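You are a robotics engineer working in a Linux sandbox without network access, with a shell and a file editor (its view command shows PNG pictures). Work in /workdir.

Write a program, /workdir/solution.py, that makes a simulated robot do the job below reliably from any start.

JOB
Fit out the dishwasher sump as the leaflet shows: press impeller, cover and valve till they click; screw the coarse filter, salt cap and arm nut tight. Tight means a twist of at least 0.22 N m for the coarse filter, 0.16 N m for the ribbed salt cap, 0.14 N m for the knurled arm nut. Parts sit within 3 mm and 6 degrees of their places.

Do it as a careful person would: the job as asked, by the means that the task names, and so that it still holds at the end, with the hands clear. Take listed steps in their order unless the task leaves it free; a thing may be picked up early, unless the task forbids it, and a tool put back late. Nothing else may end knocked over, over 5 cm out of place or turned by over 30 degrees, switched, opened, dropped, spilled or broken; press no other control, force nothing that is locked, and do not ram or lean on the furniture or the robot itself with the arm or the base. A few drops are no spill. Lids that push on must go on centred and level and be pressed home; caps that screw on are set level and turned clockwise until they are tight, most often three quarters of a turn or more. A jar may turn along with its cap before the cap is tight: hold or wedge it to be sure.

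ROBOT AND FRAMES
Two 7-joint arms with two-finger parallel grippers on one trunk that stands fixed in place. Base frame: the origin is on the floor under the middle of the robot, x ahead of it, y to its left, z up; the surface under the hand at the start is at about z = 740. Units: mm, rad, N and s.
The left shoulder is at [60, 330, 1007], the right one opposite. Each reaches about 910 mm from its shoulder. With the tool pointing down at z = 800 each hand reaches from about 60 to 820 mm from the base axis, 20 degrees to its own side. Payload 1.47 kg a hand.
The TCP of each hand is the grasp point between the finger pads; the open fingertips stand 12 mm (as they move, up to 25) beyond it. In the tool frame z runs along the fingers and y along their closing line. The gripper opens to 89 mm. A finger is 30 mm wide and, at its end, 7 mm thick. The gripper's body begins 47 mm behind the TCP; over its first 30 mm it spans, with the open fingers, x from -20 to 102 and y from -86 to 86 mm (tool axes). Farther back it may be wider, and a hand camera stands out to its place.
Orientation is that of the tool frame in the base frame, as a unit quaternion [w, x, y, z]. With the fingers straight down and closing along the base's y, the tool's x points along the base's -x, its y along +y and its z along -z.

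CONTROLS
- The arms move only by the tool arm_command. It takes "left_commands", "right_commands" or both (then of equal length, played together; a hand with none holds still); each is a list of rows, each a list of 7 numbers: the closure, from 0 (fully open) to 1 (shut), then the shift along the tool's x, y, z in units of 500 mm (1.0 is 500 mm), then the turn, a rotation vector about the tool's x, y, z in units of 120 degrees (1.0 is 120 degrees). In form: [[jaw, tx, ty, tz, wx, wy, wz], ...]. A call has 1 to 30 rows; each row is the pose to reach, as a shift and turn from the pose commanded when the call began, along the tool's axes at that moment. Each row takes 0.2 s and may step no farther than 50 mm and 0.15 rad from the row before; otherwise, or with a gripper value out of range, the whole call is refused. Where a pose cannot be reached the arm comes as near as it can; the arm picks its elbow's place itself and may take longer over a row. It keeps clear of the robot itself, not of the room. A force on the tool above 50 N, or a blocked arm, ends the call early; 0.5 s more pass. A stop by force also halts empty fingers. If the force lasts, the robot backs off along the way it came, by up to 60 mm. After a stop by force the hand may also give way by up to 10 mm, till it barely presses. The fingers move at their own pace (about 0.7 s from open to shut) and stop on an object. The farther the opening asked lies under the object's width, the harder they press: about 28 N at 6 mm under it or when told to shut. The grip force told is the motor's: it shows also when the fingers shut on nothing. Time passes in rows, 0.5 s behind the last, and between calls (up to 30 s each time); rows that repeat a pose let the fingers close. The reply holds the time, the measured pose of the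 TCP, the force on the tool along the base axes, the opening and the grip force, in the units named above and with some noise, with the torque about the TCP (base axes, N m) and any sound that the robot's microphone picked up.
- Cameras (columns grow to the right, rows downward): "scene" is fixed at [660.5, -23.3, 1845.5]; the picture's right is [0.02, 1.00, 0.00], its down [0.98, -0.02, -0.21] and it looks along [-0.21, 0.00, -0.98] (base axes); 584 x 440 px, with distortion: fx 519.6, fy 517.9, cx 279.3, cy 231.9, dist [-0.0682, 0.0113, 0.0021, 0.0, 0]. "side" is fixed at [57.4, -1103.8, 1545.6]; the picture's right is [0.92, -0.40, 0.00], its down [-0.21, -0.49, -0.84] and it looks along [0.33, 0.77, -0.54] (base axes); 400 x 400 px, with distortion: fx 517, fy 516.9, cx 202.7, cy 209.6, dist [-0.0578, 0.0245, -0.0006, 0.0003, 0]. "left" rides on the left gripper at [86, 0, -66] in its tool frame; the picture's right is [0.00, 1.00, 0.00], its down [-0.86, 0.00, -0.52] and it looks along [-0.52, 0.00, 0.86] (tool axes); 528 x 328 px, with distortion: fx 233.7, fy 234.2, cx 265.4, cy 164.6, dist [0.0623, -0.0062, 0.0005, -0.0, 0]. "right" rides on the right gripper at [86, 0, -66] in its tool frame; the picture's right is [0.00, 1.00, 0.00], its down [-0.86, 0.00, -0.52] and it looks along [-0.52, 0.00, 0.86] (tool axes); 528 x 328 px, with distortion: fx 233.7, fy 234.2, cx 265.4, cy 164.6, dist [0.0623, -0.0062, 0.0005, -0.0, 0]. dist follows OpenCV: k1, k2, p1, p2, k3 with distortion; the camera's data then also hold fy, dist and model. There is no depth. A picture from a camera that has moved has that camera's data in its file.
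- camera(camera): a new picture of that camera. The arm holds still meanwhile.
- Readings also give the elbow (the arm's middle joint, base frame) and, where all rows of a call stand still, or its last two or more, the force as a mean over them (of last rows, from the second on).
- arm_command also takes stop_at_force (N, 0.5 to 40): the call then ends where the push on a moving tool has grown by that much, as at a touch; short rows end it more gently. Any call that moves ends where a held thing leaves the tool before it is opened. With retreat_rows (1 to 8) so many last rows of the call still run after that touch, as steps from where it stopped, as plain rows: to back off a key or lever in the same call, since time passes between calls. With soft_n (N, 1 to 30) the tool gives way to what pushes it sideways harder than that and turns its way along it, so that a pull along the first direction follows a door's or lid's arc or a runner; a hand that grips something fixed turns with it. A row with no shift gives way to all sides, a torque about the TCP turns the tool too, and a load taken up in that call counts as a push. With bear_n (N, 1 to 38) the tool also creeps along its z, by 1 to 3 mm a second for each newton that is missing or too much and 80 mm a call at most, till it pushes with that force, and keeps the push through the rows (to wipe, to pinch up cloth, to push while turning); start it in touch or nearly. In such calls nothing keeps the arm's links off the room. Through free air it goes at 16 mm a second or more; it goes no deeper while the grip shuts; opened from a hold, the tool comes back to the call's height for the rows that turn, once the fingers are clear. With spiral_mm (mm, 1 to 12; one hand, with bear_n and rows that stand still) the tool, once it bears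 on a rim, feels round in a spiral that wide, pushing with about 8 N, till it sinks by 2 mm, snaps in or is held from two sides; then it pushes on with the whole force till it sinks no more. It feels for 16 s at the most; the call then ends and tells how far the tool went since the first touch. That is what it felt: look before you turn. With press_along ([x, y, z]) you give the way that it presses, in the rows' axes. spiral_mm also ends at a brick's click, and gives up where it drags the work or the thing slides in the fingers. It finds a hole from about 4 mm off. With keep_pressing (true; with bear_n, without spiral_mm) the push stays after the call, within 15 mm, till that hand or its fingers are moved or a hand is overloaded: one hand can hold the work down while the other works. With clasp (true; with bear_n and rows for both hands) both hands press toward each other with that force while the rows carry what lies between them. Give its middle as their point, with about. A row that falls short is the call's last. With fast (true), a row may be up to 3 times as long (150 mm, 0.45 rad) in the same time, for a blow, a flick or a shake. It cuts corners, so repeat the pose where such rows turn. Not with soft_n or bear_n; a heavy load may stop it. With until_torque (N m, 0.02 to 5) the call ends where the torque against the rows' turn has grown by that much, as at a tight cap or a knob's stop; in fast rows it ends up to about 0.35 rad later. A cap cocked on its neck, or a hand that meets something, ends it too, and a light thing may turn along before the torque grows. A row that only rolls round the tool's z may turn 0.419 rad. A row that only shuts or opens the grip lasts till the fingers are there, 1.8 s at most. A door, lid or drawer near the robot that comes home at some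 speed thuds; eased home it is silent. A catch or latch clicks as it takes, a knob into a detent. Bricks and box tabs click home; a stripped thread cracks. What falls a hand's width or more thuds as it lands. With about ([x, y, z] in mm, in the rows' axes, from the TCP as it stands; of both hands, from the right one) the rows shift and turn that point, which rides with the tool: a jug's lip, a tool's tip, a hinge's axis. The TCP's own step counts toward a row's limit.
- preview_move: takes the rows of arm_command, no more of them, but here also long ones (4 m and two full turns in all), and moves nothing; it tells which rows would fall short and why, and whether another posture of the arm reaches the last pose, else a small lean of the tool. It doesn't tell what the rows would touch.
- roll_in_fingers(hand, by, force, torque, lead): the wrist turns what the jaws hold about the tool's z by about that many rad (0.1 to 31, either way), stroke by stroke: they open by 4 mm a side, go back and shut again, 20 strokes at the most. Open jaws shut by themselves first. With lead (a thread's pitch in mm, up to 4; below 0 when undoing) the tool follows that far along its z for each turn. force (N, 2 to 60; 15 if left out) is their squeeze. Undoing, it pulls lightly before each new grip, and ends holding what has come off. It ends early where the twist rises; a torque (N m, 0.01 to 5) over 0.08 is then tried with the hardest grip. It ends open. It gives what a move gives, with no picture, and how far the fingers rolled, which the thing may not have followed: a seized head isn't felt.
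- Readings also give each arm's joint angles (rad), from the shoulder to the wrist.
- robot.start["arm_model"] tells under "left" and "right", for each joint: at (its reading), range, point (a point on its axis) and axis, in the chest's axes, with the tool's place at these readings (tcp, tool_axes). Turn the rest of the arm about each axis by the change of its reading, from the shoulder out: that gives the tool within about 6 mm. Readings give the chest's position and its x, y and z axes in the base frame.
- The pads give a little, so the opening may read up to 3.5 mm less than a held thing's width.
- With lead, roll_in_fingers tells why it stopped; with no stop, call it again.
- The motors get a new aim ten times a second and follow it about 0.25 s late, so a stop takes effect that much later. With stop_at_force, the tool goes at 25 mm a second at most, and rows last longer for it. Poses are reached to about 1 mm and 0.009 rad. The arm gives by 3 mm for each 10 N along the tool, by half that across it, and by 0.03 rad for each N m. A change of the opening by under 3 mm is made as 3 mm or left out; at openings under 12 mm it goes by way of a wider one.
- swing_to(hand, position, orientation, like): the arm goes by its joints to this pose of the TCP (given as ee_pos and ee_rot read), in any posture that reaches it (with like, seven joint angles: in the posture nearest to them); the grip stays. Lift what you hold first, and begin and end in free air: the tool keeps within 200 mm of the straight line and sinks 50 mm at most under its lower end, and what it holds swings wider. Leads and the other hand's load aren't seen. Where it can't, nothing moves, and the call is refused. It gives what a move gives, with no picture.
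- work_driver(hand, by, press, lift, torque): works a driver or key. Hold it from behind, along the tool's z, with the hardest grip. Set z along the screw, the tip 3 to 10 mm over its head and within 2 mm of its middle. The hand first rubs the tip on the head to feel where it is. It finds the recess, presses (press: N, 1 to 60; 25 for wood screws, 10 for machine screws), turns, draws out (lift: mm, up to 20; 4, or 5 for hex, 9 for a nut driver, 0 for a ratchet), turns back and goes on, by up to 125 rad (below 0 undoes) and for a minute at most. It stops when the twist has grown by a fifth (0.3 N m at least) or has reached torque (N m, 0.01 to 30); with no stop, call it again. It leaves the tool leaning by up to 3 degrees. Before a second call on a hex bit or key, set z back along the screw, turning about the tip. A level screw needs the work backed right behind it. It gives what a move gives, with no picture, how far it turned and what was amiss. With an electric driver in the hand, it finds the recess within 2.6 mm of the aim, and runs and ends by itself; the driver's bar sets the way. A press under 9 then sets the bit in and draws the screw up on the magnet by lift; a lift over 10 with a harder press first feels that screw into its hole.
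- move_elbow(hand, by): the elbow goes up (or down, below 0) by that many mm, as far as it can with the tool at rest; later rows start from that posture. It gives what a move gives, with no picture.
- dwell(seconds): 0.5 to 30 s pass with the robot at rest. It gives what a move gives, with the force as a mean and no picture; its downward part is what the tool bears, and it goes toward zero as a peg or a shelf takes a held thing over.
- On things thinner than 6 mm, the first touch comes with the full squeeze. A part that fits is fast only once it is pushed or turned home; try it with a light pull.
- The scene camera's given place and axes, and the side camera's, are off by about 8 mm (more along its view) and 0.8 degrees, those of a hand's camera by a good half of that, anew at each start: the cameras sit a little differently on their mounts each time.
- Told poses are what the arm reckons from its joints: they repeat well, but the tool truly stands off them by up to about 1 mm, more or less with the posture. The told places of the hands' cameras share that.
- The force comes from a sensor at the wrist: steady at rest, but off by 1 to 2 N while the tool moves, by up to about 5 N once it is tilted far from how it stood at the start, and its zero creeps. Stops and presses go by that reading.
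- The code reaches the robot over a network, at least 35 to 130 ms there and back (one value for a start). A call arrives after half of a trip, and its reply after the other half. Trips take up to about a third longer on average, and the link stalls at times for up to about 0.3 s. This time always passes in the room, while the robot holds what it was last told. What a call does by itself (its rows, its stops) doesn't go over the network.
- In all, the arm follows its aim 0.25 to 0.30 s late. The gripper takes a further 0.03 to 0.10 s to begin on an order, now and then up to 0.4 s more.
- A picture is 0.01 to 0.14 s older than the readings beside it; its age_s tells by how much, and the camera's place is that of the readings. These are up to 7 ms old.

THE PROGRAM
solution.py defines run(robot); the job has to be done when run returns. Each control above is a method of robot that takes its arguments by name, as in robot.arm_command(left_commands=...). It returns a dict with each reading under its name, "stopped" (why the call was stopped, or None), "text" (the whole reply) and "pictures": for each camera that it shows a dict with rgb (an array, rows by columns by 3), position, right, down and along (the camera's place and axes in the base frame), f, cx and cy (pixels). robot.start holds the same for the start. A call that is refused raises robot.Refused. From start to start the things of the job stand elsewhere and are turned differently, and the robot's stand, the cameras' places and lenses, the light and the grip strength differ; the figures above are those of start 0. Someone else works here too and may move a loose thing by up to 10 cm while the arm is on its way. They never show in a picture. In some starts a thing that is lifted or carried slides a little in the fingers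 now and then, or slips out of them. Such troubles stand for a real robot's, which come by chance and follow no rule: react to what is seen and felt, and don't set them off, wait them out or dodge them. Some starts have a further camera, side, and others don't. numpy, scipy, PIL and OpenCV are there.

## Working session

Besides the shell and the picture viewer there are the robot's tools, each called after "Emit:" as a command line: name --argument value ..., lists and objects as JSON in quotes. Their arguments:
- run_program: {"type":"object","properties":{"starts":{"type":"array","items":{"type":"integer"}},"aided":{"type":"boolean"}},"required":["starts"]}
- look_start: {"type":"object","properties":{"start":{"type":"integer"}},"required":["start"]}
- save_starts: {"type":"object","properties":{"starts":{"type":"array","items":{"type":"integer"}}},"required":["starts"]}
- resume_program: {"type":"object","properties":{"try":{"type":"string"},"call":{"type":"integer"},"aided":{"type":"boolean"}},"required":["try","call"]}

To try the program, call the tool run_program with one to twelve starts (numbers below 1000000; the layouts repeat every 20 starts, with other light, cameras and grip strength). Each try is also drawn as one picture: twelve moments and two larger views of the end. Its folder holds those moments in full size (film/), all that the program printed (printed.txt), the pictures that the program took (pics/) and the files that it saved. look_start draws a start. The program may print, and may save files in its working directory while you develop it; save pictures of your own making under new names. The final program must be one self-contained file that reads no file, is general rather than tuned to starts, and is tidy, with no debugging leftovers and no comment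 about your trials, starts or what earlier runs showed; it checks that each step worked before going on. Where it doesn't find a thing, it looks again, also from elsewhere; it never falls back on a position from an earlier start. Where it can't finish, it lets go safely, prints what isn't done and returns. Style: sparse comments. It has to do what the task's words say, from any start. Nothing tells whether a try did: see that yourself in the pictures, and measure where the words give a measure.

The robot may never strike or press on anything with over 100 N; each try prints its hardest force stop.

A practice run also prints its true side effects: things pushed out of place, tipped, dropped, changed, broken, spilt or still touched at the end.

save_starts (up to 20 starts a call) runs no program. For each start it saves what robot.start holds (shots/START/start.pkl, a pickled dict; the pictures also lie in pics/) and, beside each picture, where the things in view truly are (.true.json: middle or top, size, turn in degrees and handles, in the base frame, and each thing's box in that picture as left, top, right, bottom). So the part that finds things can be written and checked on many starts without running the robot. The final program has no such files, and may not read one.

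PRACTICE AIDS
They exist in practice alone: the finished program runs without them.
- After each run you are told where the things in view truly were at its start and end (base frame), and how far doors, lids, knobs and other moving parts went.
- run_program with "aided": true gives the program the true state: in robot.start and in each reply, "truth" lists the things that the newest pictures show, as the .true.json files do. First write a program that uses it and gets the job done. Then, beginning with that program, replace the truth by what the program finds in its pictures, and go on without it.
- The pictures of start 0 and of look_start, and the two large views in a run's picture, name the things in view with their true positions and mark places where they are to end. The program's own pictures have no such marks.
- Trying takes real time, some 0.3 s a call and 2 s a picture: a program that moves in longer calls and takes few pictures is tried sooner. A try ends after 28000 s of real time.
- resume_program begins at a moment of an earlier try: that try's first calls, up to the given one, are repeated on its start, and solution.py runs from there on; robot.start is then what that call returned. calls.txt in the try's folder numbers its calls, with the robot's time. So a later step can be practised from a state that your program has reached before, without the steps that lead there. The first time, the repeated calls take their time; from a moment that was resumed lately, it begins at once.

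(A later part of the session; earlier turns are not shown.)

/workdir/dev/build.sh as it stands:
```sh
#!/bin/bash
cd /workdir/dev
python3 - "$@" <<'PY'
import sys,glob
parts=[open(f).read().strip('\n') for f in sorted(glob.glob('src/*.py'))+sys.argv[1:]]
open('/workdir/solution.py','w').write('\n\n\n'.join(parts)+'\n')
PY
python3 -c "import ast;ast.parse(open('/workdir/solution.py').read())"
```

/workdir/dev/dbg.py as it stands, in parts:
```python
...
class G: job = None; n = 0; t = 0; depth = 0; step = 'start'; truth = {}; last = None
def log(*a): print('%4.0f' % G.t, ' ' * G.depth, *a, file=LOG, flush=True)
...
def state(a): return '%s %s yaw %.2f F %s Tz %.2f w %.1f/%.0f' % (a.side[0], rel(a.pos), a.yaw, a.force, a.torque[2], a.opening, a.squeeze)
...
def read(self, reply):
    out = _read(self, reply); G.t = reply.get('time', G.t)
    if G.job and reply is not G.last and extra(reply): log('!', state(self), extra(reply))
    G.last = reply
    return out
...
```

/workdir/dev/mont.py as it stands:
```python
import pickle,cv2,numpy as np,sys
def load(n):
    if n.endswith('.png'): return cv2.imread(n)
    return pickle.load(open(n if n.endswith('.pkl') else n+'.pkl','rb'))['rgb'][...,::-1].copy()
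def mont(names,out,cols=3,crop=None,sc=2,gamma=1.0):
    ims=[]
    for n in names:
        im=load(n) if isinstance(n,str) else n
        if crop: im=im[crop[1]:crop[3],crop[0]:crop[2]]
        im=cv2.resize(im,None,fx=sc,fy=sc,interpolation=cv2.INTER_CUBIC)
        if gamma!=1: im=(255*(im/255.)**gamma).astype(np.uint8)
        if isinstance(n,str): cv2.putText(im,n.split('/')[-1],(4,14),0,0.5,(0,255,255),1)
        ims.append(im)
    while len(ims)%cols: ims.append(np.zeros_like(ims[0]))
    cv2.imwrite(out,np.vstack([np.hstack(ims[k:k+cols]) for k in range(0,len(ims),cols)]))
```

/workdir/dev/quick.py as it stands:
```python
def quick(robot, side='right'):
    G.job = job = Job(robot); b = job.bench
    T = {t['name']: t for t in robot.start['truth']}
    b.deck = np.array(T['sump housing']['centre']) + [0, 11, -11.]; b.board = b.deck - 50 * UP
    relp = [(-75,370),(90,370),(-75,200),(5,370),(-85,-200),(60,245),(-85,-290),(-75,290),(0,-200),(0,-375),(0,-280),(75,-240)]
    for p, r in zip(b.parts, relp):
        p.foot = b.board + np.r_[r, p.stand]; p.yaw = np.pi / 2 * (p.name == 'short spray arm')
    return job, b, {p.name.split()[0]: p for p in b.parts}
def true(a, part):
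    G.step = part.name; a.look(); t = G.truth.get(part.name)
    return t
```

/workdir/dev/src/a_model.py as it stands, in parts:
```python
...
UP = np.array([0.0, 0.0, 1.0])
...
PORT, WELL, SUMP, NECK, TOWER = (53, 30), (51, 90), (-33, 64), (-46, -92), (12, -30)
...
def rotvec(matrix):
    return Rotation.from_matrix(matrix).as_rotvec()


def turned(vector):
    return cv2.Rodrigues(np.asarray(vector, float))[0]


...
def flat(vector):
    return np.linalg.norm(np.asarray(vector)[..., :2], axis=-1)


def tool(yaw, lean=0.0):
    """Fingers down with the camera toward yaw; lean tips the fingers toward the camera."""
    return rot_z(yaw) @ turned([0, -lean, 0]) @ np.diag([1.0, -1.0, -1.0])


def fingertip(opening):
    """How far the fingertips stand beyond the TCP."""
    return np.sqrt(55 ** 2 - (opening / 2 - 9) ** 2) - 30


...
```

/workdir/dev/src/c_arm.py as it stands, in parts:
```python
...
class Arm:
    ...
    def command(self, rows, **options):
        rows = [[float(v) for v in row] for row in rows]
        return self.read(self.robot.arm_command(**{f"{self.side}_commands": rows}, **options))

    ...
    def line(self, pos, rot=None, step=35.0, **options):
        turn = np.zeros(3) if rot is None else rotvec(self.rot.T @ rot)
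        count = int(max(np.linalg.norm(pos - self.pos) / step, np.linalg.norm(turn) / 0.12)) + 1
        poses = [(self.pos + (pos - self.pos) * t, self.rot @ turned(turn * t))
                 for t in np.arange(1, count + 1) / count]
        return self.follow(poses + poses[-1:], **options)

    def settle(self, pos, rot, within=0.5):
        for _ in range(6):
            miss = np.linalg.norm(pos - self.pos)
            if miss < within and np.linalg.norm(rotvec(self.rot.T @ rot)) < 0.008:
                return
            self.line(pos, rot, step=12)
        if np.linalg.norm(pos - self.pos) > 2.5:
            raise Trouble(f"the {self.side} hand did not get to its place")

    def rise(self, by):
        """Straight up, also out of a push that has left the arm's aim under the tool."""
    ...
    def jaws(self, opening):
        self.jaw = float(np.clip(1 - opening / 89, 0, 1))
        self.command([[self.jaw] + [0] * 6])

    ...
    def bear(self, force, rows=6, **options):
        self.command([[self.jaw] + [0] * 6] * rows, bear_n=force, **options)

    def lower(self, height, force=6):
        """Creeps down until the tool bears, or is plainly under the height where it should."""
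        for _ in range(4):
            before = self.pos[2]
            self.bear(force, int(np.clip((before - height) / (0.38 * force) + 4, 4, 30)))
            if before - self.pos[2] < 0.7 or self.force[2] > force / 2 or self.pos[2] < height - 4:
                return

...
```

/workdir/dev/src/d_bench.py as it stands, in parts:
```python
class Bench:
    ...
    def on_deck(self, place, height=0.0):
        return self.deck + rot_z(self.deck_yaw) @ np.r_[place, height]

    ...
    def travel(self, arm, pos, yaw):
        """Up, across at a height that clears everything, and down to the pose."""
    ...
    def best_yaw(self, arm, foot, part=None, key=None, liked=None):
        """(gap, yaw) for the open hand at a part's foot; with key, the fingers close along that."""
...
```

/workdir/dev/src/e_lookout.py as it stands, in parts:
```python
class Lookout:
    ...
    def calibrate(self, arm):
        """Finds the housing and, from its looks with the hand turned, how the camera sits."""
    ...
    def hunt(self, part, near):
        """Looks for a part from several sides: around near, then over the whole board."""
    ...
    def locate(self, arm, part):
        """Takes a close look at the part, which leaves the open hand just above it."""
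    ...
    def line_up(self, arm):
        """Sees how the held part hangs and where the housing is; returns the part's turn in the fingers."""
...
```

```bash
cd /workdir/dev
python3 -c "
from mont import mont
d='/workdir/runs/009_start'
mont([d+'1/seal_squeezed',d+'11/seal_squeezed',d+'13/seal_squeezed','/workdir/runs/007_start14/seal_ring_lift','/workdir/runs/011_start1/005_seal_ring','/workdir/runs/011_start1/006_seal_ring'],'/tmp/b05.png',3,crop=(160,110,400,300),sc=2.3)
"; grep -h -A9 "== seal" ../runs/009_start{1,7,13,18,19}/log.txt | grep -v "^==\|look" | cut -c1-110; ls ../runs/007_start14 | grep -i "seal\|txt"; grep -A8 -i "seal" ../runs/007_start14/printed.txt | head -20 | cut -c1-160
```

```text
184 squeeze 53 [ -85.1 -200.9  -27.6] F [0.6 0.3 0.1] Tz 0.01 w 53.2 0.7 
185 squeeze 52 [ -85.1 -201.   -27.5] F [0.3 0.  0.1] Tz 0.0 w 52.4 0.7 
     TRUE seal_squeezed [ -85. -200.] foot -50.0 -90.0 0
185 grip [ -85.1 -201.   -27.5] F [0.3 0.  0.1] Tz 0.0 w 52.4 0.7 
188 hover [-46.4 -92.1  62.4] F [ 0.3  0.1 -0.3] Tz 0.0 w 52.0 0.0 
     TRUE seal ring_hover [ -86. -199.] foot -50.0 -90.0 0
196 bear foot 0.4 [-45.3 -91.8  22.8] F [ 0.1 -0.2  5. ] Tz -0.01 w 52.4 0.1 
198 open [-46.7 -91.7  21.8] F [ 0.4  0.1 -0.1] Tz 0.0 w 66.5 0.1 
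--
179 squeeze 53 [ -85.  -200.3  -27. ] F [0.3 0.2 0.3] Tz 0.0 w 53.0 0.0 
180 squeeze 50 [ -85.  -200.3  -27. ] F [0.3 0.2 0.3] Tz 0.0 w 48.8 0.7 
     TRUE seal_squeezed [ -85. -200.] foot -50.0 -90.0 0
180 grip [ -85.  -200.3  -27. ] F [0.3 0.2 0.3] Tz 0.0 w 48.8 0.7 
184 hover [-45.8 -91.4  62.6] F [ 0.1 -0.1  0.2] Tz 0.0 w 48.4 0.0 
     TRUE seal ring_hover [ -84. -200.] foot -50.0 -90.0 0
191 bear foot 0.6 [-45.1 -92.2  23. ] F [-1.  -1.2  5.9] Tz 0.02 w 48.8 1.4 
193 open [-45.3 -92.3  23.1] F [0.5 0.1 0.1] Tz 0.01 w 66.3 0.1 
--
184 squeeze 53 [ -84.3 -200.8  -27.3] F [0.  0.1 0.3] Tz 0.0 w 53.2 0.6 
186 squeeze 50 [ -84.3 -200.4  -27. ] F [-0.9 -1.5  2.1] Tz -0.04 w 51.3 0.4 
187 squeeze 47 [ -83.4 -200.3  -26.6] F [ 1.5 -0.3  2.3] Tz -0.03 w 47.9 1.2 
188 squeeze 44 [ -84.5 -199.8  -26.3] F [-0.8 -0.7  3.6] Tz 0.02 w 44.8 2.0 
     TRUE seal_squeezed [ -84. -199.] foot -50.0 -90.0 0
188 grip [ -84.5 -199.8  -26.3] F [-0.8 -0.7  3.6] Tz 0.02 w 44.8 2.0 
191 hover [-46.  -91.7  62.3] F [ 0.   0.1 -0.4] Tz 0.0 w 44.1 0.0 
     TRUE seal ring_hover [ -84. -199.] foot -50.0 -91.0 0
--
206 squeeze 53 [ -85.2 -199.8  -27.4] F [0.4 0.7 0.1] Tz 0.0 w 53.2 0.0 
207 squeeze 50 [ -85.  -199.6  -26.8] F [0.3 0.5 0.9] Tz 0.0 w 49.9 1.5 
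     TRUE seal_squeezed [ -85. -200.] foot -50.0 -90.0 0
207 grip [ -85.  -199.6  -26.8] F [0.3 0.5 0.9] Tz 0.0 w 49.9 1.5 
211 hover [-46.1 -92.4  62.5] F [ 0.8  0.3 -0.1] Tz 0.0 w 49.3 0.0 
     TRUE seal ring_hover [ -84. -200.] foot -50.0 -89.0 0
219 bear foot 0.7 [-43.2 -90.2  23.1] F [ 0.3 -0.7  5.4] Tz 0.04 w 49.5 0.6 
221 open [-43.9 -90.2  23. ] F [ 0.6  0.2 -0.1] Tz 0.0 w 66.4 0.0 
--
211 squeeze 53 [ -84.5 -199.7  -27.1] F [-0.2 -0.4 -0.1] Tz 0.0 w 53.0 0.2 
212 squeeze 50 [ -84.6 -199.7  -27.1] F [ 0.  -0.5  0.1] Tz 0.0 w 48.0 1.0 
213 squeeze 47 [ -84.6 -199.7  -27. ] F [-0.6 -0.6  0.7] Tz -0.02 w 47.2 0.8 
     TRUE seal_squeezed [ -85. -200.] foot -50.0 -90.0 0
213 grip [ -84.6 -199.7  -27. ] F [-0.6 -0.6  0.7] Tz -0.02 w 47.2 0.8 
216 hover [-46.6 -91.4  61.2] F [-0.4 -0.2 -0.3] Tz 0.0 w 46.8 0.1 
     TRUE seal ring_hover [ -83. -200.] foot -50.0 -89.0 0
224 bear foot 0.6 [-43.9 -89.8  23. ] F [-2.  -1.6  4.8] Tz -0.03 w 47.6 1.4 
calls.txt
log.txt
printed.txt
seal_ring_after.pkl
seal_ring_down.pkl
seal_ring_hover.pkl
seal_ring_lift.pkl
seal_ring_look.pkl
```

View /tmp/b05.png

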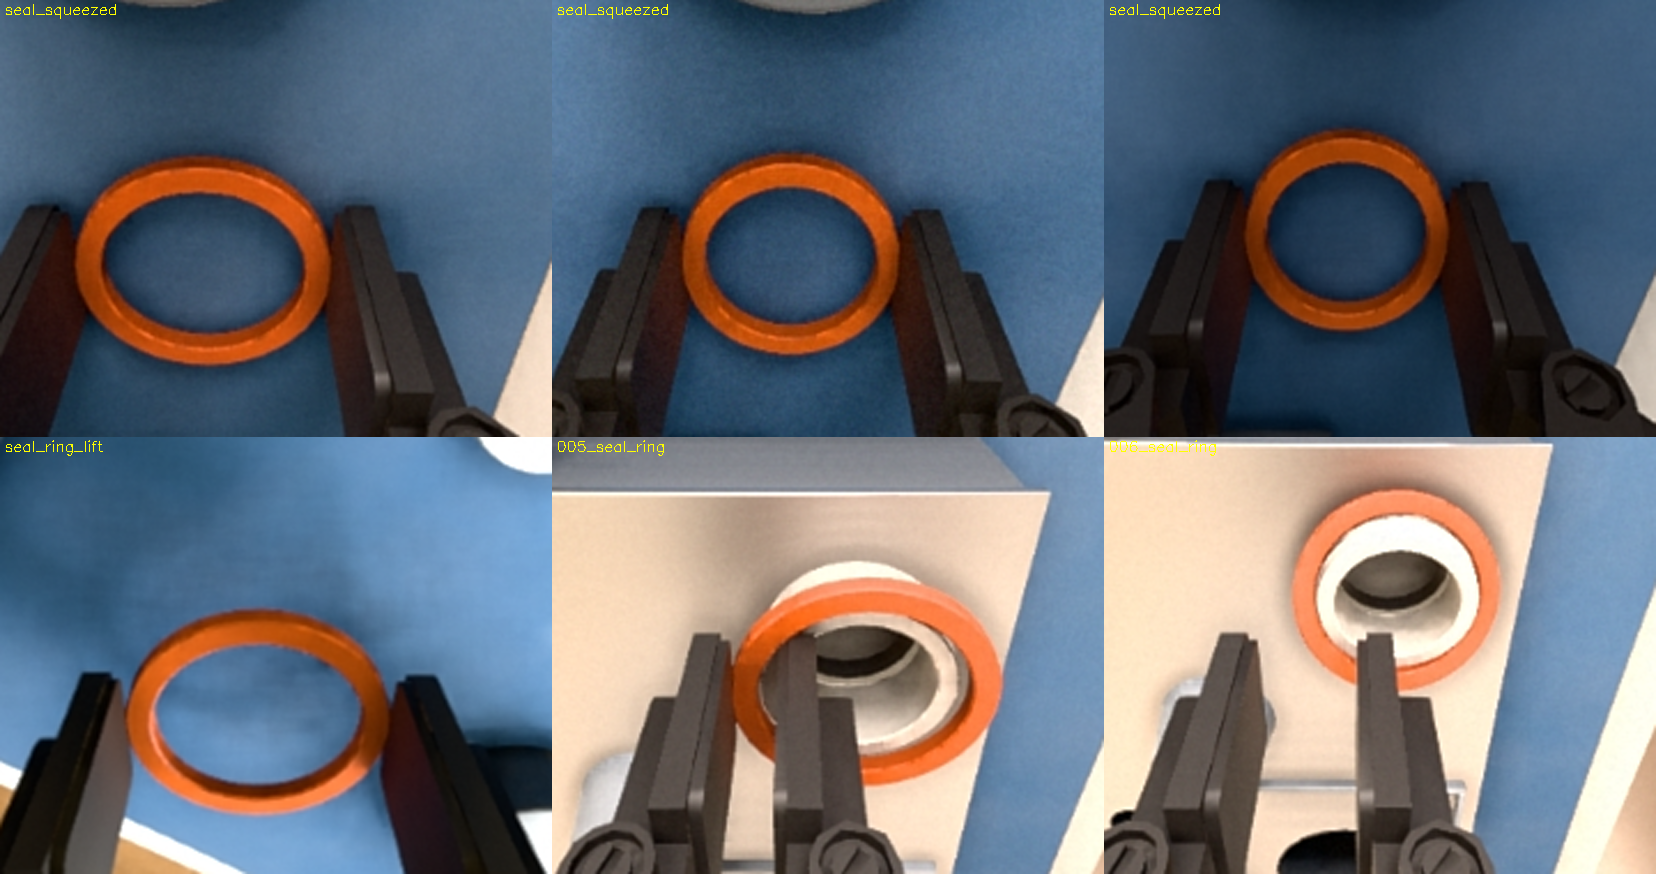

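```bash
cd /workdir/dev && python3 - <<'EOF'
def sub(f,a,b,n=1):
    s=open(f).read(); assert s.count(a)>=1,(f,a); open(f,'w').write(s.replace(a,b,n))
sub('src/c_arm.py','''    def settle(self, pos, rot, within=0.5):
        for _ in range(6):
            miss = np.linalg.norm(pos - self.pos)
            if miss < within and np.linalg.norm(rotvec(self.rot.T @ rot)) < 0.008:
                return
            self.line(pos, rot, step=12)
''','''    def settle(self, pos, rot, within=0.6):
        """Closes in on a pose; the last misses are only halved, since the joints move in steps."""
        for _ in range(4):
            miss, turn = pos - self.pos, rotvec(self.rot.T @ rot)
            if np.linalg.norm(miss) < within and np.linalg.norm(turn) < 0.012:
                return
            self.line(pos - miss * 0.5 * (np.linalg.norm(miss) < 1.5),
                      rot if np.linalg.norm(turn) > 0.012 else self.rot @ turned(turn / 2), step=12)
''')
EOF
cat > /tmp/x2.py <<'EOF'
import os
def run(robot):
    np.set_printoptions(precision=2)
    rng = np.random.default_rng(int.from_bytes(os.urandom(4), 'little'))
    job, b, P = quick(robot); L, R = job.arms; a = R; p = P['seal']; lo = job.lookout; G.step = p.name
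    lo.calibrate(R)
    for k in range(3):
        try:
            lo.locate(a, p); yaw = b.best_yaw(a, p.foot, p)[1]; rot = tool(yaw)
            pos = p.foot - rot @ [0, p.offset, fingertip(p.width)]
            a.line(pos + 9 * UP, rot); a.settle(pos + 9 * UP, rot, .8); a.lower(pos[2], 3); a.bear(1, 3)
            if a.pos[2] < pos[2] + 2.5: break
            a.rise(20)
        except Trouble: lo.hunt(p, p.foot)
    floor = a.pos[2]; grip = rng.choice([1.4, 1.9]); log('floor', floor - pos[2], 'grip', grip)
    pos[2] = floor + grip; a.line(pos + 2 * UP); a.line(pos, rot); a.settle(pos, rot, .5)
    for k in range(3):
        if abs(a.pos[2] - pos[2]) < .4: break
        a.line(a.pos + UP * (pos[2] - a.pos[2]) * .6)
    a.jaws(0); grip = a.pos[2] - floor; log('GRIP %.1f' % grip, state(a))
    a.load = p; a.hold = a.rot.T @ (p.foot - a.pos); a.hold[1] = p.offset
    top = floor + 68
    def over(h): return np.r_[(b.on_deck(NECK) - rot @ a.hold)[:2], top + grip + h]
    b.travel(a, over(22), yaw); lo.line_up(a)
    def foot(): return a.pos[2] - grip - top + 18
    def err(): return (a.pos - over(0))[:2]
    for e in (1.6, 0.9, 0, 0, 0):
        ang = rng.uniform(0, 6.28); d = e * np.array([np.cos(ang), np.sin(ang), 0])
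        a.line(over(3) + d, rot, step=12); a.settle(over(3) + d, rot, .6)
        out = []
        for k in range(9):
            a.command([[a.jaw, 0, 0, .9 / 500, 0, 0, 0]] * 2); out.append('%.1f/%.1f/%.0f' % (foot(), flat(err()), a.force[2]))
            if a.force[2] > 3 or a.reply['stopped']: break
        log('DESC e', e, *out, err(), a.force, a.opening)
        if e == 0 and foot() < 18 - grip + .6: break
        a.rise(4)
    true(a, p); a.jaws(20); a.rise(30); t = true(a, p)
    if t['foot_top_z'][1] > 817.5:
        a.jaws(48); c = b.on_deck(NECK, 26 + fingertip(48)); a.line(c, rot); a.settle(c, rot)
        a.lower(c[2] - 22, 5); log('tamp %.1f' % (a.pos[2] - c[2] + 26)); a.bear(12, 6); log('tamp %.1f' % (a.pos[2] - c[2] + 26), state(a)); a.rise(40); t = true(a, p)
    print('END', t['foot_top_z'], t['tilt'])
EOF
./build.sh dbg.py quick.py /tmp/x2.py
```

```text
(no output)
```

Emit:
run_program --starts '[21,23,25,26,27,28,30,31]' --aided true

```text
start 21: the program ran to its end; ended at 75 s after 59 calls; force stops 1, the hardest at 50 N; side effects: none; picture: runs/012_start21/film.png
truly, at the start (base frame, mm): micro filter middle [513.0, 185.0, 785.0], turned -90.0 degrees; flat filter middle [648.0, 230.0, 781.0], turned -90.0 degrees; seal ring middle [503.0, -215.0, 764.0], turned -90.0 degrees; bearing ring middle [588.0, -215.0, 765.0], turned -90.0 degrees; short spray arm middle [588.0, -390.0, 769.0], turned 0.0 degrees; thrust washer middle [588.0, -295.0, 764.0], turned -90.0 degrees; pump impeller middle [678.0, 355.0, 774.0], turned -90.0 degrees; pump cover middle [593.0, 355.0, 773.0], turned -90.0 degrees; check valve middle [513.0, 355.0, 776.0], turned -90.0 degrees; coarse filter middle [513.0, 275.0, 790.0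], turned -90.0 degrees; ribbed salt cap middle [503.0, -305.0, 771.0], turned -90.0 degrees; knurled arm nut middle [663.0, -255.0, 771.0], turned -90.0 degrees; sump housing middle [588.0, -26.0, 823.0], turned -90.0 degrees; sump kit board middle [588.0, -15.0, 755.0], turned -90.0 degrees
truly, at the end (base frame, mm): micro filter middle [513.0, 185.0, 785.0], turned -90.0 degrees; flat filter middle [648.0, 230.0, 781.0], turned -90.0 degrees; seal ring middle [504.0, -213.0, 764.0], turned -93.0 degrees; bearing ring middle [588.0, -215.0, 765.0], turned -90.0 degrees; short spray arm middle [588.0, -390.0, 769.0], turned 0.0 degrees; thrust washer middle [588.0, -295.0, 764.0], turned -90.0 degrees; pump impeller middle [678.0, 355.0, 774.0], turned -90.0 degrees; pump cover middle [593.0, 355.0, 773.0], turned -90.0 degrees; check valve middle [513.0, 355.0, 776.0], turned -90.0 degrees; coarse filter middle [513.0, 275.0, 790.0], turned -90.0 degrees; ribbed salt cap middle [503.0, -305.0, 771.0], turned -90.0 degrees; knurled arm nut middle [663.0, -255.0, 771.0], turned -90.0 degrees; sump housing middle [588.0, -26.0, 823.0], turned -90.0 degrees; sump kit board middle [588.0, -15.0, 755.0], turned -90.0 degrees; sump leaflet middle [937.0, -53.0, 873.0], turned -95.0 degrees
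END [762.0, 766.0] 0

start 23: the program crashed; ended at 37 s after 20 calls; force stops 0; side effects: none; picture: runs/012_start23/film.png
truly, at the start (base frame, mm): micro filter middle [563.0, 135.0, 785.0], turned -90.0 degrees; flat filter middle [698.0, 180.0, 781.0], turned -90.0 degrees; seal ring middle [553.0, -265.0, 764.0], turned -90.0 degrees; bearing ring middle [638.0, -265.0, 765.0], turned -90.0 degrees; short spray arm middle [638.0, -440.0, 769.0], turned 0.0 degrees; thrust washer middle [638.0, -345.0, 764.0], turned -90.0 degrees; pump impeller middle [728.0, 305.0, 774.0], turned -90.0 degrees; pump cover middle [643.0, 305.0, 773.0], turned -90.0 degrees; check valve middle [563.0, 305.0, 776.0], turned -90.0 degrees; coarse filter middle [563.0, 225.0, 790.0], turned -90.0 degrees; ribbed salt cap middle [553.0, -355.0, 771.0], turned -90.0 degrees; knurled arm nut middle [713.0, -305.0, 771.0], turned -90.0 degrees; sump housing middle [638.0, -76.0, 823.0], turned -90.0 degrees; sump kit board middle [638.0, -65.0, 755.0], turned -90.0 degrees
truly, at the end (base frame, mm): micro filter middle [563.0, 135.0, 785.0], turned -90.0 degrees; flat filter middle [698.0, 180.0, 781.0], turned -90.0 degrees; seal ring middle [553.0, -266.0, 764.0], turned -87.0 degrees; bearing ring middle [638.0, -265.0, 765.0], turned -90.0 degrees; short spray arm middle [638.0, -440.0, 769.0], turned 0.0 degrees; thrust washer middle [638.0, -345.0, 764.0], turned -90.0 degrees; pump impeller middle [728.0, 305.0, 774.0], turned -90.0 degrees; pump cover middle [643.0, 305.0, 773.0], turned -90.0 degrees; check valve middle [563.0, 305.0, 776.0], turned -90.0 degrees; coarse filter middle [563.0, 225.0, 790.0], turned -90.0 degrees; ribbed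 salt cap middle [553.0, -355.0, 771.0], turned -90.0 degrees; knurled arm nut middle [713.0, -305.0, 771.0], turned -90.0 degrees; sump housing middle [638.0, -76.0, 823.0], turned -90.0 degrees; sump kit board middle [638.0, -65.0, 755.0], turned -90.0 degrees; sump leaflet middle [993.0, 26.0, 873.0], turned -89.0 degrees
Traceback (most recent call last):
  File "solution.py", line 1297, in run
    b.travel(a, over(22), yaw); lo.line_up(a)
    ~~~~~~~~^^^^^^^^^^^^^^^^^^
  File "solution.py", line 709, in travel
    arm.rise(level[0] - start[2])
    ~~~~~~~~^^^^^^^^^^^^^^^^^^^^^
  File "solution.py", line 569, in rise
    raise Trouble(f"the {self.side} hand was stopped as it rose")
<run_path>.Trouble: the right hand was stopped as it rose

start 25: the program crashed; ended at 38 s after 20 calls; force stops 0; side effects: sm seal on the floor; picture: runs/012_start25/film.png
truly, at the start (base frame, mm): micro filter middle [463.0, 85.0, 785.0], turned -90.0 degrees; flat filter middle [598.0, 130.0, 781.0], turned -90.0 degrees; seal ring middle [453.0, -315.0, 764.0], turned -90.0 degrees; bearing ring middle [538.0, -315.0, 765.0], turned -90.0 degrees; short spray arm middle [538.0, -490.0, 769.0], turned 0.0 degrees; thrust washer middle [538.0, -395.0, 764.0], turned -90.0 degrees; pump impeller middle [628.0, 255.0, 774.0], turned -90.0 degrees; pump cover middle [543.0, 255.0, 773.0], turned -90.0 degrees; check valve middle [463.0, 255.0, 776.0], turned -90.0 degrees; coarse filter middle [463.0, 175.0, 790.0], turned -90.0 degrees; ribbed salt cap middle [453.0, -405.0, 771.0], turned -90.0 degrees; knurled arm nut middle [613.0, -355.0, 771.0], turned -90.0 degrees; sump housing middle [538.0, -126.0, 823.0], turned -90.0 degrees; sump kit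 board middle [538.0, -115.0, 755.0], turned -90.0 degrees
truly, at the end (base frame, mm): micro filter middle [463.0, 85.0, 785.0], turned -90.0 degrees; flat filter middle [598.0, 130.0, 781.0], turned -90.0 degrees; seal ring middle [154.0, -316.0, 540.0], turned -150.0 degrees; bearing ring middle [538.0, -315.0, 765.0], turned -90.0 degrees; short spray arm middle [538.0, -490.0, 769.0], turned 0.0 degrees; thrust washer middle [538.0, -395.0, 764.0], turned -90.0 degrees; pump impeller middle [628.0, 255.0, 774.0], turned -90.0 degrees; pump cover middle [543.0, 255.0, 773.0], turned -90.0 degrees; check valve middle [463.0, 255.0, 776.0], turned -90.0 degrees; coarse filter middle [463.0, 175.0, 790.0], turned -90.0 degrees; ribbed salt cap middle [453.0, -405.0, 771.0], turned -90.0 degrees; knurled arm nut middle [613.0, -355.0, 771.0], turned -90.0 degrees; sump housing middle [538.0, -126.0, 823.0], turned -90.0 degrees; sump kit board middle [538.0, -115.0, 755.0], turned -90.0 degrees; sump leaflet middle [864.0, -22.0, 873.0], turned -75.0 degrees
Traceback (most recent call last):
  File "solution.py", line 1297, in run
    b.travel(a, over(22), yaw); lo.line_up(a)
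    ~~~~~~~~^^^^^^^^^^^^^^^^^^
  File "solution.py", line 709, in travel
    arm.rise(level[0] - start[2])
    ~~~~~~~~^^^^^^^^^^^^^^^^^^^^^
  File "solution.py", line 569, in rise
    raise Trouble(f"the {self.side} hand was stopped as it rose")
<run_path>.Trouble: the right hand was stopped as it rose

start 26: the program ran to its end; ended at 78 s after 59 calls; force stops 0; side effects: none; picture: runs/012_start26/film.png
truly, at the start (base frame, mm): micro filter middle [463.0, 85.0, 785.0], turned -90.0 degrees; flat filter middle [598.0, 130.0, 781.0], turned -90.0 degrees; seal ring middle [453.0, -315.0, 764.0], turned -90.0 degrees; bearing ring middle [538.0, -315.0, 765.0], turned -90.0 degrees; short spray arm middle [538.0, -490.0, 769.0], turned 0.0 degrees; thrust washer middle [538.0, -395.0, 764.0], turned -90.0 degrees; pump impeller middle [628.0, 255.0, 774.0], turned -90.0 degrees; pump cover middle [543.0, 255.0, 773.0], turned -90.0 degrees; check valve middle [463.0, 255.0, 776.0], turned -90.0 degrees; coarse filter middle [463.0, 175.0, 790.0], turned -90.0 degrees; ribbed salt cap middle [453.0, -405.0, 771.0], turned -90.0 degrees; knurled arm nut middle [613.0, -355.0, 771.0], turned -90.0 degrees; sump housing middle [538.0, -126.0, 823.0], turned -90.0 degrees; sump kit board middle [538.0, -115.0, 755.0], turned -90.0 degrees
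truly, at the end (base frame, mm): micro filter middle [463.0, 85.0, 785.0], turned -90.0 degrees; flat filter middle [598.0, 130.0, 781.0], turned -90.0 degrees; seal ring middle [492.0, -207.0, 814.0], turned -93.0 degrees; bearing ring middle [538.0, -315.0, 765.0], turned -90.0 degrees; short spray arm middle [538.0, -490.0, 769.0], turned 0.0 degrees; thrust washer middle [538.0, -395.0, 764.0], turned -90.0 degrees; pump impeller middle [628.0, 255.0, 774.0], turned -90.0 degrees; pump cover middle [543.0, 255.0, 773.0], turned -90.0 degrees; check valve middle [463.0, 255.0, 776.0], turned -90.0 degrees; coarse filter middle [463.0, 175.0, 790.0], turned -90.0 degrees; ribbed salt cap middle [453.0, -405.0, 771.0], turned -90.0 degrees; knurled arm nut middle [613.0, -355.0, 771.0], turned -90.0 degrees; sump housing middle [538.0, -126.0, 823.0], turned -90.0 degrees; sump kit board middle [538.0, -115.0, 755.0], turned -90.0 degrees; sump leaflet middle [886.0, -65.0, 873.0], turned -103.0 degrees
END [812.0, 816.0] 0

start 27: the program ran to its end; ended at 69 s after 52 calls; force stops 2, the hardest at 50 N; side effects: none; picture: runs/012_start27/film.png
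truly, at the start (base frame, mm): micro filter middle [513.0, 185.0, 785.0], turned -90.0 degrees; flat filter middle [648.0, 230.0, 781.0], turned -90.0 degrees; seal ring middle [503.0, -215.0, 764.0], turned -90.0 degrees; bearing ring middle [588.0, -215.0, 765.0], turned -90.0 degrees; short spray arm middle [588.0, -390.0, 769.0], turned 0.0 degrees; thrust washer middle [588.0, -295.0, 764.0], turned -90.0 degrees; pump impeller middle [678.0, 355.0, 774.0], turned -90.0 degrees; pump cover middle [593.0, 355.0, 773.0], turned -90.0 degrees; check valve middle [513.0, 355.0, 776.0], turned -90.0 degrees; coarse filter middle [513.0, 275.0, 790.0], turned -90.0 degrees; ribbed salt cap middle [503.0, -305.0, 771.0], turned -90.0 degrees; knurled arm nut middle [663.0, -255.0, 771.0], turned -90.0 degrees; sump housing middle [588.0, -26.0, 823.0], turned -90.0 degrees; sump kit board middle [588.0, -15.0, 755.0], turned -90.0 degrees
truly, at the end (base frame, mm): micro filter middle [513.0, 185.0, 785.0], turned -90.0 degrees; flat filter middle [648.0, 230.0, 781.0], turned -90.0 degrees; seal ring middle [542.0, -107.0, 814.0], turned -94.0 degrees; bearing ring middle [588.0, -215.0, 765.0], turned -90.0 degrees; short spray arm middle [588.0, -390.0, 769.0], turned 0.0 degrees; thrust washer middle [588.0, -295.0, 764.0], turned -90.0 degrees; pump impeller middle [678.0, 355.0, 774.0], turned -90.0 degrees; pump cover middle [593.0, 355.0, 773.0], turned -90.0 degrees; check valve middle [513.0, 355.0, 776.0], turned -90.0 degrees; coarse filter middle [513.0, 275.0, 790.0], turned -90.0 degrees; ribbed salt cap middle [503.0, -305.0, 771.0], turned -90.0 degrees; knurled arm nut middle [663.0, -255.0, 771.0], turned -90.0 degrees; sump housing middle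 [588.0, -26.0, 823.0], turned -90.0 degrees; sump kit board middle [588.0, -15.0, 755.0], turned -90.0 degrees; sump leaflet middle [920.0, -5.0, 873.0], turned -99.0 degrees
END [812.0, 816.0] 0

start 28: the program ran to its end; ended at 92 s after 68 calls; force stops 1, the hardest at 50 N; side effects: none; picture: runs/012_start28/film.png
truly, at the start (base frame, mm): micro filter middle [463.0, 135.0, 785.0], turned -90.0 degrees; flat filter middle [598.0, 180.0, 781.0], turned -90.0 degrees; seal ring middle [453.0, -265.0, 764.0], turned -90.0 degrees; bearing ring middle [538.0, -265.0, 765.0], turned -90.0 degrees; short spray arm middle [538.0, -440.0, 769.0], turned 0.0 degrees; thrust washer middle [538.0, -345.0, 764.0], turned -90.0 degrees; pump impeller middle [628.0, 305.0, 774.0], turned -90.0 degrees; pump cover middle [543.0, 305.0, 773.0], turned -90.0 degrees; check valve middle [463.0, 305.0, 776.0], turned -90.0 degrees; coarse filter middle [463.0, 225.0, 790.0], turned -90.0 degrees; ribbed salt cap middle [453.0, -355.0, 771.0], turned -90.0 degrees; knurled arm nut middle [613.0, -305.0, 771.0], turned -90.0 degrees; sump housing middle [538.0, -76.0, 823.0], turned -90.0 degrees; sump kit board middle [538.0, -65.0, 755.0], turned -90.0 degrees
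truly, at the end (base frame, mm): micro filter middle [463.0, 135.0, 785.0], turned -90.0 degrees; flat filter middle [598.0, 180.0, 781.0], turned -90.0 degrees; seal ring middle [495.0, -155.0, 827.0], turned -88.0 degrees; bearing ring middle [538.0, -265.0, 765.0], turned -90.0 degrees; short spray arm middle [538.0, -440.0, 769.0], turned 0.0 degrees; thrust washer middle [538.0, -345.0, 764.0], turned -90.0 degrees; pump impeller middle [628.0, 305.0, 774.0], turned -90.0 degrees; pump cover middle [543.0, 305.0, 773.0], turned -90.0 degrees; check valve middle [463.0, 305.0, 776.0], turned -90.0 degrees; coarse filter middle [463.0, 225.0, 790.0], turned -90.0 degrees; ribbed salt cap middle [453.0, -355.0, 771.0], turned -90.0 degrees; knurled arm nut middle [613.0, -305.0, 771.0], turned -90.0 degrees; sump housing middle [538.0, -76.0, 823.0], turned -90.0 degrees; sump kit board middle [538.0, -65.0, 755.0], turned -90.0 degrees; sump leaflet middle [849.0, -107.0, 873.0], turned -81.0 degrees
END [807.0, 846.0] 27

start 30: the program ran to its end; ended at 82 s after 62 calls; force stops 1, the hardest at 50 N; side effects: none; picture: runs/012_start30/film.png
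truly, at the start (base frame, mm): micro filter middle [513.0, 135.0, 785.0], turned -90.0 degrees; flat filter middle [648.0, 180.0, 781.0], turned -90.0 degrees; seal ring middle [503.0, -265.0, 764.0], turned -90.0 degrees; bearing ring middle [588.0, -265.0, 765.0], turned -90.0 degrees; short spray arm middle [588.0, -440.0, 769.0], turned 0.0 degrees; thrust washer middle [588.0, -345.0, 764.0], turned -90.0 degrees; pump impeller middle [678.0, 305.0, 774.0], turned -90.0 degrees; pump cover middle [593.0, 305.0, 773.0], turned -90.0 degrees; check valve middle [513.0, 305.0, 776.0], turned -90.0 degrees; coarse filter middle [513.0, 225.0, 790.0], turned -90.0 degrees; ribbed salt cap middle [503.0, -355.0, 771.0], turned -90.0 degrees; knurled arm nut middle [663.0, -305.0, 771.0], turned -90.0 degrees; sump housing middle [588.0, -76.0, 823.0], turned -90.0 degrees; sump kit board middle [588.0, -65.0, 755.0], turned -90.0 degrees
truly, at the end (base frame, mm): micro filter middle [513.0, 135.0, 785.0], turned -90.0 degrees; flat filter middle [648.0, 180.0, 781.0], turned -90.0 degrees; seal ring middle [504.0, -263.0, 764.0], turned -93.0 degrees; bearing ring middle [588.0, -265.0, 765.0], turned -90.0 degrees; short spray arm middle [588.0, -440.0, 769.0], turned 0.0 degrees; thrust washer middle [588.0, -345.0, 764.0], turned -90.0 degrees; pump impeller middle [678.0, 305.0, 774.0], turned -90.0 degrees; pump cover middle [593.0, 305.0, 773.0], turned -90.0 degrees; check valve middle [513.0, 305.0, 776.0], turned -90.0 degrees; coarse filter middle [513.0, 225.0, 790.0], turned -90.0 degrees; ribbed salt cap middle [503.0, -355.0, 771.0], turned -90.0 degrees; knurled arm nut middle [663.0, -305.0, 771.0], turned -90.0 degrees; sump housing middle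 [588.0, -76.0, 823.0], turned -90.0 degrees; sump kit board middle [588.0, -65.0, 755.0], turned -90.0 degrees; sump leaflet middle [929.0, -139.0, 873.0], turned -80.0 degrees
END [762.0, 766.0] 0

start 31: the program crashed; ended at 85 s after 64 calls; force stops 0; side effects: none; picture: runs/012_start31/film.png
truly, at the start (base frame, mm): micro filter middle [463.0, 185.0, 785.0], turned -90.0 degrees; flat filter middle [598.0, 230.0, 781.0], turned -90.0 degrees; seal ring middle [453.0, -215.0, 764.0], turned -90.0 degrees; bearing ring middle [538.0, -215.0, 765.0], turned -90.0 degrees; short spray arm middle [538.0, -390.0, 769.0], turned 0.0 degrees; thrust washer middle [538.0, -295.0, 764.0], turned -90.0 degrees; pump impeller middle [628.0, 355.0, 774.0], turned -90.0 degrees; pump cover middle [543.0, 355.0, 773.0], turned -90.0 degrees; check valve middle [463.0, 355.0, 776.0], turned -90.0 degrees; coarse filter middle [463.0, 275.0, 790.0], turned -90.0 degrees; ribbed salt cap middle [453.0, -305.0, 771.0], turned -90.0 degrees; knurled arm nut middle [613.0, -255.0, 771.0], turned -90.0 degrees; sump housing middle [538.0, -26.0, 823.0], turned -90.0 degrees; sump kit board middle [538.0, -15.0, 755.0], turned -90.0 degrees; sump leaflet middle [843.0, -89.0, 873.0], turned -87.0 degrees
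truly, at the end (base frame, mm): micro filter middle [463.0, 185.0, 785.0], turned -90.0 degrees; flat filter middle [598.0, 230.0, 781.0], turned -90.0 degrees; seal ring middle [494.0, -107.0, 826.0], turned -93.0 degrees; bearing ring middle [538.0, -215.0, 765.0], turned -90.0 degrees; short spray arm middle [538.0, -390.0, 769.0], turned 0.0 degrees; thrust washer middle [538.0, -295.0, 764.0], turned -90.0 degrees; pump impeller middle [628.0, 355.0, 774.0], turned -90.0 degrees; pump cover middle [543.0, 355.0, 773.0], turned -90.0 degrees; check valve middle [463.0, 355.0, 776.0], turned -90.0 degrees; coarse filter middle [463.0, 275.0, 790.0], turned -90.0 degrees; ribbed salt cap middle [453.0, -305.0, 771.0], turned -90.0 degrees; knurled arm nut middle [613.0, -255.0, 771.0], turned -90.0 degrees; sump housing middle [538.0, -26.0, 823.0], turned -90.0 degrees; sump kit board middle [538.0, -15.0, 755.0], turned -90.0 degrees; sump leaflet middle [843.0, -89.0, 873.0], turned -87.0 degrees
Traceback (most recent call last):
  File "solution.py", line 1313, in run
    a.lower(c[2] - 22, 5); log('tamp %.1f' % (a.pos[2] - c[2] + 26)); a.bear(12, 6); log('tamp %.1f' % (a.pos[2] - c[2] + 26), state(a)); a.rise(40); t = true(a, p)
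                                                                                                                                          ~~~~~~^^^^
  File "solution.py", line 569, in rise
    raise Trouble(f"the {self.side} hand was stopped as it rose")
<run_path>.Trouble: the right hand was stopped as it rose
```

```bash
cd /workdir/runs; for d in 012_*; do echo "=== $d"; grep -h "GRIP\|DESC\|tamp\|TRUE\|!\|X " $d/log.txt | grep -v "look 00[12]" | cut -c1-190; done
```

```text
=== 012_start21
  19   look 003_seal_ring TRUE [ -84.66 -199.56  -50.  ] 0.0 tilt 0
  33  ! r [ -64.86 -188.76  -21.5 ] yaw -1.06 F [-1.1 -1.4  3.8] Tz 0.04 w 0.0/23 ['stopped in row 1 (right hand): the force on the tool passed its limit at 50 N (the readings are from after
  33  GRIP 3.1 r [ -64.86 -188.76  -21.5 ] yaw -1.06 F [-1.1 -1.4  3.8] Tz 0.04 w 0.0/23
  37   look 004_seal_ring TRUE [ -83.66 -197.56  -50.  ] -3.0 tilt 0
  48  DESC e 1.6 19.9/1.6/0 19.1/1.6/0 18.3/1.9/0 17.3/1.6/0 16.3/1.7/0 15.2/1.8/0 14.3/1.9/0 13.9/2.1/1 13.9/2.1/3 [1.95 0.81] [-0.2 -0.2  2.6] 0.0
  60  DESC e 0.9 19.9/0.7/0 18.7/0.4/0 17.9/0.7/0 17.1/0.7/0 16.1/0.6/0 16.2/0.6/0 15.0/0.4/0 14.2/0.3/0 13.9/0.7/2 [0.45 0.51] [1.  0.1 1.7] 0.0
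  72  DESC e 0 19.7/0.4/0 18.9/0.3/0 18.9/0.4/0 17.8/0.5/0 16.4/0.5/0 15.6/0.7/0 14.4/0.5/0 13.7/0.5/1 13.7/0.5/3 [-0.35 -0.39] [-0.2 -0.2  2.9] 0.0
  72  look 005_seal_ring TRUE [ -82.89 -197.66  -50.  ] -3.0 tilt 0
  75  look 006_seal_ring TRUE [ -82.89 -197.66  -50.  ] -3.0 tilt 0
=== 012_start23
  25   look 003_seal_ring TRUE [ -85.49 -198.11  -50.  ] 0.0 tilt 0
  36  GRIP 3.4 r [ -64.59 -190.81  -20.9 ] yaw -1.18 F [-1.2 -0.3  3.9] Tz 0.00 w 0.0/21
  37  ! r [ -64.79 -191.21   19.  ] yaw -1.18 F [-0.2  0.2  0. ] Tz 0.00 w 0.0/22 ['stopped in row 3 (right hand): the held thing left the tool; the commanded pose is now the measured one']
=== 012_start25
  25   look 003_seal_ring TRUE [ -85.65 -199.91  -50.  ] 0.0 tilt 0
  36  GRIP 2.1 r [ -63.75 -192.91  -22.6 ] yaw -1.27 F [-1.3  0.   2.9] Tz -0.03 w 10.8/28
  38  ! r [ -63.75 -193.01   59.4 ] yaw -1.27 F [-0.1  0.1 -0.2] Tz 0.00 w 0.0/22 ['stopped in row 6 (right hand): the held thing left the tool; the commanded pose is now the measured one']
=== 012_start26
  26   look 003_seal_ring TRUE [ -84.98 -199.53  -50.  ] 0.0 tilt 0
  39  GRIP 1.6 r [ -63.88 -192.33  -23.  ] yaw -1.27 F [0.  0.2 0. ] Tz -0.01 w 10.8/28
  42   look 004_seal_ring TRUE [-46.98 -90.53  39.  ] -2.0 tilt 0
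  51  DESC e 1.6 21.0/1.7/0 19.7/1.7/-0 18.8/1.8/0 17.7/1.7/0 17.7/1.7/3 17.4/1.8/4 [ 1.8  -0.09] [-1.  -0.2  4. ] 10.8
  61  DESC e 0.9 19.6/1.2/0 19.8/1.3/0 18.6/1.1/0 17.7/1.0/0 17.4/1.2/2 16.8/1.1/3 [0.9  0.61] [1.5 0.5 3.1] 10.8
  74  DESC e 0 19.7/0.5/0 18.5/0.4/0 17.8/0.1/0 17.9/0.2/0 16.8/0.2/0 16.3/0.4/1 16.2/0.5/5 [0.3  0.41] [-1.1 -0.4  5. ] 10.8
  74  look 005_seal_ring TRUE [-44.83 -91.84  16.  ] -2.0 tilt 1
  78  look 006_seal_ring TRUE [-45.83 -91.84   0.  ] -3.0 tilt 0
=== 012_start27
  26   look 003_seal_ring TRUE [ -84.62 -200.67  -50.  ] 0.0 tilt 0
  36  GRIP 1.4 r [ -66.52 -188.07  -23.5 ] yaw -1.05 F [ 0.   0.2 -0.1] Tz 0.00 w 10.5/28
  40   look 004_seal_ring TRUE [-46.62 -91.67  41.  ] -3.0 tilt 0
  46  DESC e 1.6 18.9/1.8/-0 19.1/1.8/-0 18.2/1.5/0 17.9/1.4/2 17.4/1.5/4 [ 0.94 -1.16] [-0.2 -0.1  3.7] 10.5
  56  ! r [-25.29 -81.23  43.  ] yaw -1.05 F [-2.  -0.5  6.7] Tz -0.01 w 10.5/28 ['stopped in row 2 (right hand): the force on the tool passed its limit at 50 N (the readings are from after 
  56  DESC e 0.9 20.1/1.1/-0 19.1/1.2/-0 18.0/0.7/-0 17.3/0.9/-0 17.1/0.9/0 17.0/0.9/2 16.2/1.0/3 16.5/1.1/7 [ 0.84 -0.66] [-2.  -0.5  6.7] 10.5
  66  ! r [-26.69 -80.43  43.  ] yaw -1.05 F [-0.3  0.4  1.1] Tz 0.00 w 10.5/28 ['stopped in row 1 (right hand): the force on the tool passed its limit at 50 N (the readings are from after t
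  66  DESC e 0 20.3/0.5/-0 19.4/0.4/-0 18.5/0.4/-0 17.3/0.4/-0 17.4/0.4/-0 16.5/0.3/0 16.6/0.2/1 16.5/0.6/1 [-0.56  0.14] [-0.3  0.4  1.1] 10.5
  66  look 005_seal_ring TRUE [-46.39 -91.73  16.  ] -4.0 tilt 3
  68  look 006_seal_ring TRUE [-46.39 -92.73   0.  ] -4.0 tilt 0
=== 012_start28
  26   look 003_seal_ring TRUE [ -85.11 -200.71  -50.  ] 0.0 tilt 0
  35  GRIP 1.3 r [ -65.01 -190.61  -23.5 ] yaw -1.14 F [0.6 0.  0.2] Tz -0.01 w 10.8/28
  39   look 004_seal_ring TRUE [-46.11 -92.71  39.  ] -1.0 tilt 0
  48  DESC e 1.6 20.3/1.1/-0 19.2/1.3/0 18.4/1.1/-0 18.1/1.5/1 18.0/1.5/3 16.6/1.8/4 [1.84 0.13] [ 0.1 -0.3  3.6] 10.8
  58  ! r [-25.05 -83.19  43.9 ] yaw -1.14 F [ 0.5 -0.3  0.3] Tz -0.02 w 10.8/28 ['stopped in row 2 (right hand): the force on the tool passed its limit at 50 N (the readings are from after 
  58  DESC e 0.9 20.7/1.3/-0 19.7/1.2/-0 18.5/1.1/-0 17.5/1.0/0 16.5/1.0/-0 17.4/0.8/0 [-0.76 -0.17] [ 0.5 -0.3  0.3] 10.8
  73  DESC e 0 20.7/0.5/-0 19.6/0.6/0 18.6/0.6/-0 17.5/0.4/-0 16.8/0.5/0 16.7/0.5/2 16.7/0.5/2 16.6/0.5/4 [-0.06  0.53] [-1.3 -0.2  4.2] 10.8
  73  look 005_seal_ring TRUE [-44.95 -91.89  16.  ] -1.0 tilt 2
  77  look 006_seal_ring TRUE [-44.95 -92.89  -5.  ] 2.0 tilt 24
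  89  tamp 7.3
  90  ! r [-44.45 -90.89  27.2 ] yaw -1.14 F [-0.8 -0.3  1. ] Tz -0.01 w 48.0/1 ['stopped in row 4 (right hand): the held thing left the tool; the commanded pose is now the measured one']
  90  tamp 4.3 r [-44.45 -90.89  27.2 ] yaw -1.14 F [-0.8 -0.3  1. ] Tz -0.01 w 48.0/1
  92  look 007_seal_ring TRUE [-42.95 -91.89  -5.  ] 2.0 tilt 27
=== 012_start30
  26   look 003_seal_ring TRUE [ -85.49 -201.04  -50.  ] 0.0 tilt 0
  38  ! r [ -64.29 -189.94  -21.8 ] yaw -1.16 F [-0.3  0.2  1.6] Tz -0.02 w 0.0/22 ['stopped in row 1 (right hand): the force on the tool passed its limit at 50 N (the readings are from afte
  38  GRIP 3.7 r [ -64.29 -189.94  -21.8 ] yaw -1.16 F [-0.3  0.2  1.6] Tz -0.02 w 0.0/22
  42   look 004_seal_ring TRUE [ -84.49 -199.04  -50.  ] -3.0 tilt 0
  53  DESC e 1.6 20.2/1.6/-0 18.9/1.5/0 17.8/1.5/-0 17.2/1.6/-0 16.5/1.5/-0 15.4/1.5/-0 14.2/1.6/0 13.2/1.2/-0 13.4/1.2/-0 [-0.58  1.1 ] [-0.3  0.  -0.1] 0.0
  65  DESC e 0.9 19.9/0.9/-0 18.8/0.6/-0 18.0/0.9/-0 18.0/0.9/0 16.7/0.9/-0 15.8/0.9/-0 14.7/0.7/-0 13.7/0.5/-0 13.4/0.8/1 [0.62 0.5 ] [0.2 0.2 1.1] 0.0
  79  DESC e 0 20.4/0.5/-0 19.5/0.6/-0 18.3/0.5/0 17.3/0.6/-0 16.5/0.3/-0 15.5/0.5/-0 14.5/0.6/0 13.4/0.6/0 13.2/0.8/1 [ 0.72 -0.3 ] [0.4 0.1 1.4] 0.0
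  79  look 005_seal_ring TRUE [ -84.83 -198.83  -50.  ] -3.0 tilt 0
  82  look 006_seal_ring TRUE [ -84.83 -198.83  -50.  ] -3.0 tilt 0
=== 012_start31
  25   look 003_seal_ring TRUE [ -85.93 -200.45  -50.  ] 0.0 tilt 0
  38  GRIP 1.2 r [ -66.53 -188.25  -23.6 ] yaw -1.02 F [0.  0.  0.2] Tz 0.00 w 10.6/28
  42   look 004_seal_ring TRUE [-47.93 -91.45  40.  ] -1.0 tilt 1
  49  DESC e 1.6 20.3/1.6/0 19.1/1.6/0 18.1/1.8/0 18.2/1.8/0 18.1/1.7/2 18.0/1.7/5 [-0.07 -1.7 ] [-0.7 -0.8  4.9] 10.6
  59  DESC e 0.9 19.7/1.0/0 19.8/1.0/0 18.6/1.0/-0 17.6/1.0/0 17.5/0.8/2 16.7/1.1/3 [-0.67  0.9 ] [0.  0.1 3.1] 10.6
  68  DESC e 0 20.0/0.6/0 19.0/0.9/0 19.0/0.8/0 17.8/0.5/0 16.9/0.7/-0 17.2/0.3/2 17.0/0.2/4 [-0.07  0.2 ] [-1.3 -0.7  4. ] 10.6
  68  look 005_seal_ring TRUE [-47.1  -91.88  16.  ] -1.0 tilt 2
  71  look 006_seal_ring TRUE [-46.1  -91.88  -2.  ] -2.0 tilt 24
  81  tamp 16.7
  84  tamp 12.6 r [-47.9  -92.08  35.5 ] yaw -1.02 F [-7.1 -4.2 11.7] Tz -0.02 w 50.8/8
  84  ! r [-47.3  -91.48  68.1 ] yaw -1.02 F [-0.5  0.   0. ] Tz 0.01 w 47.2/0 ['stopped in row 3 (right hand): the held thing left the tool; the commanded pose is now the measured one']
```

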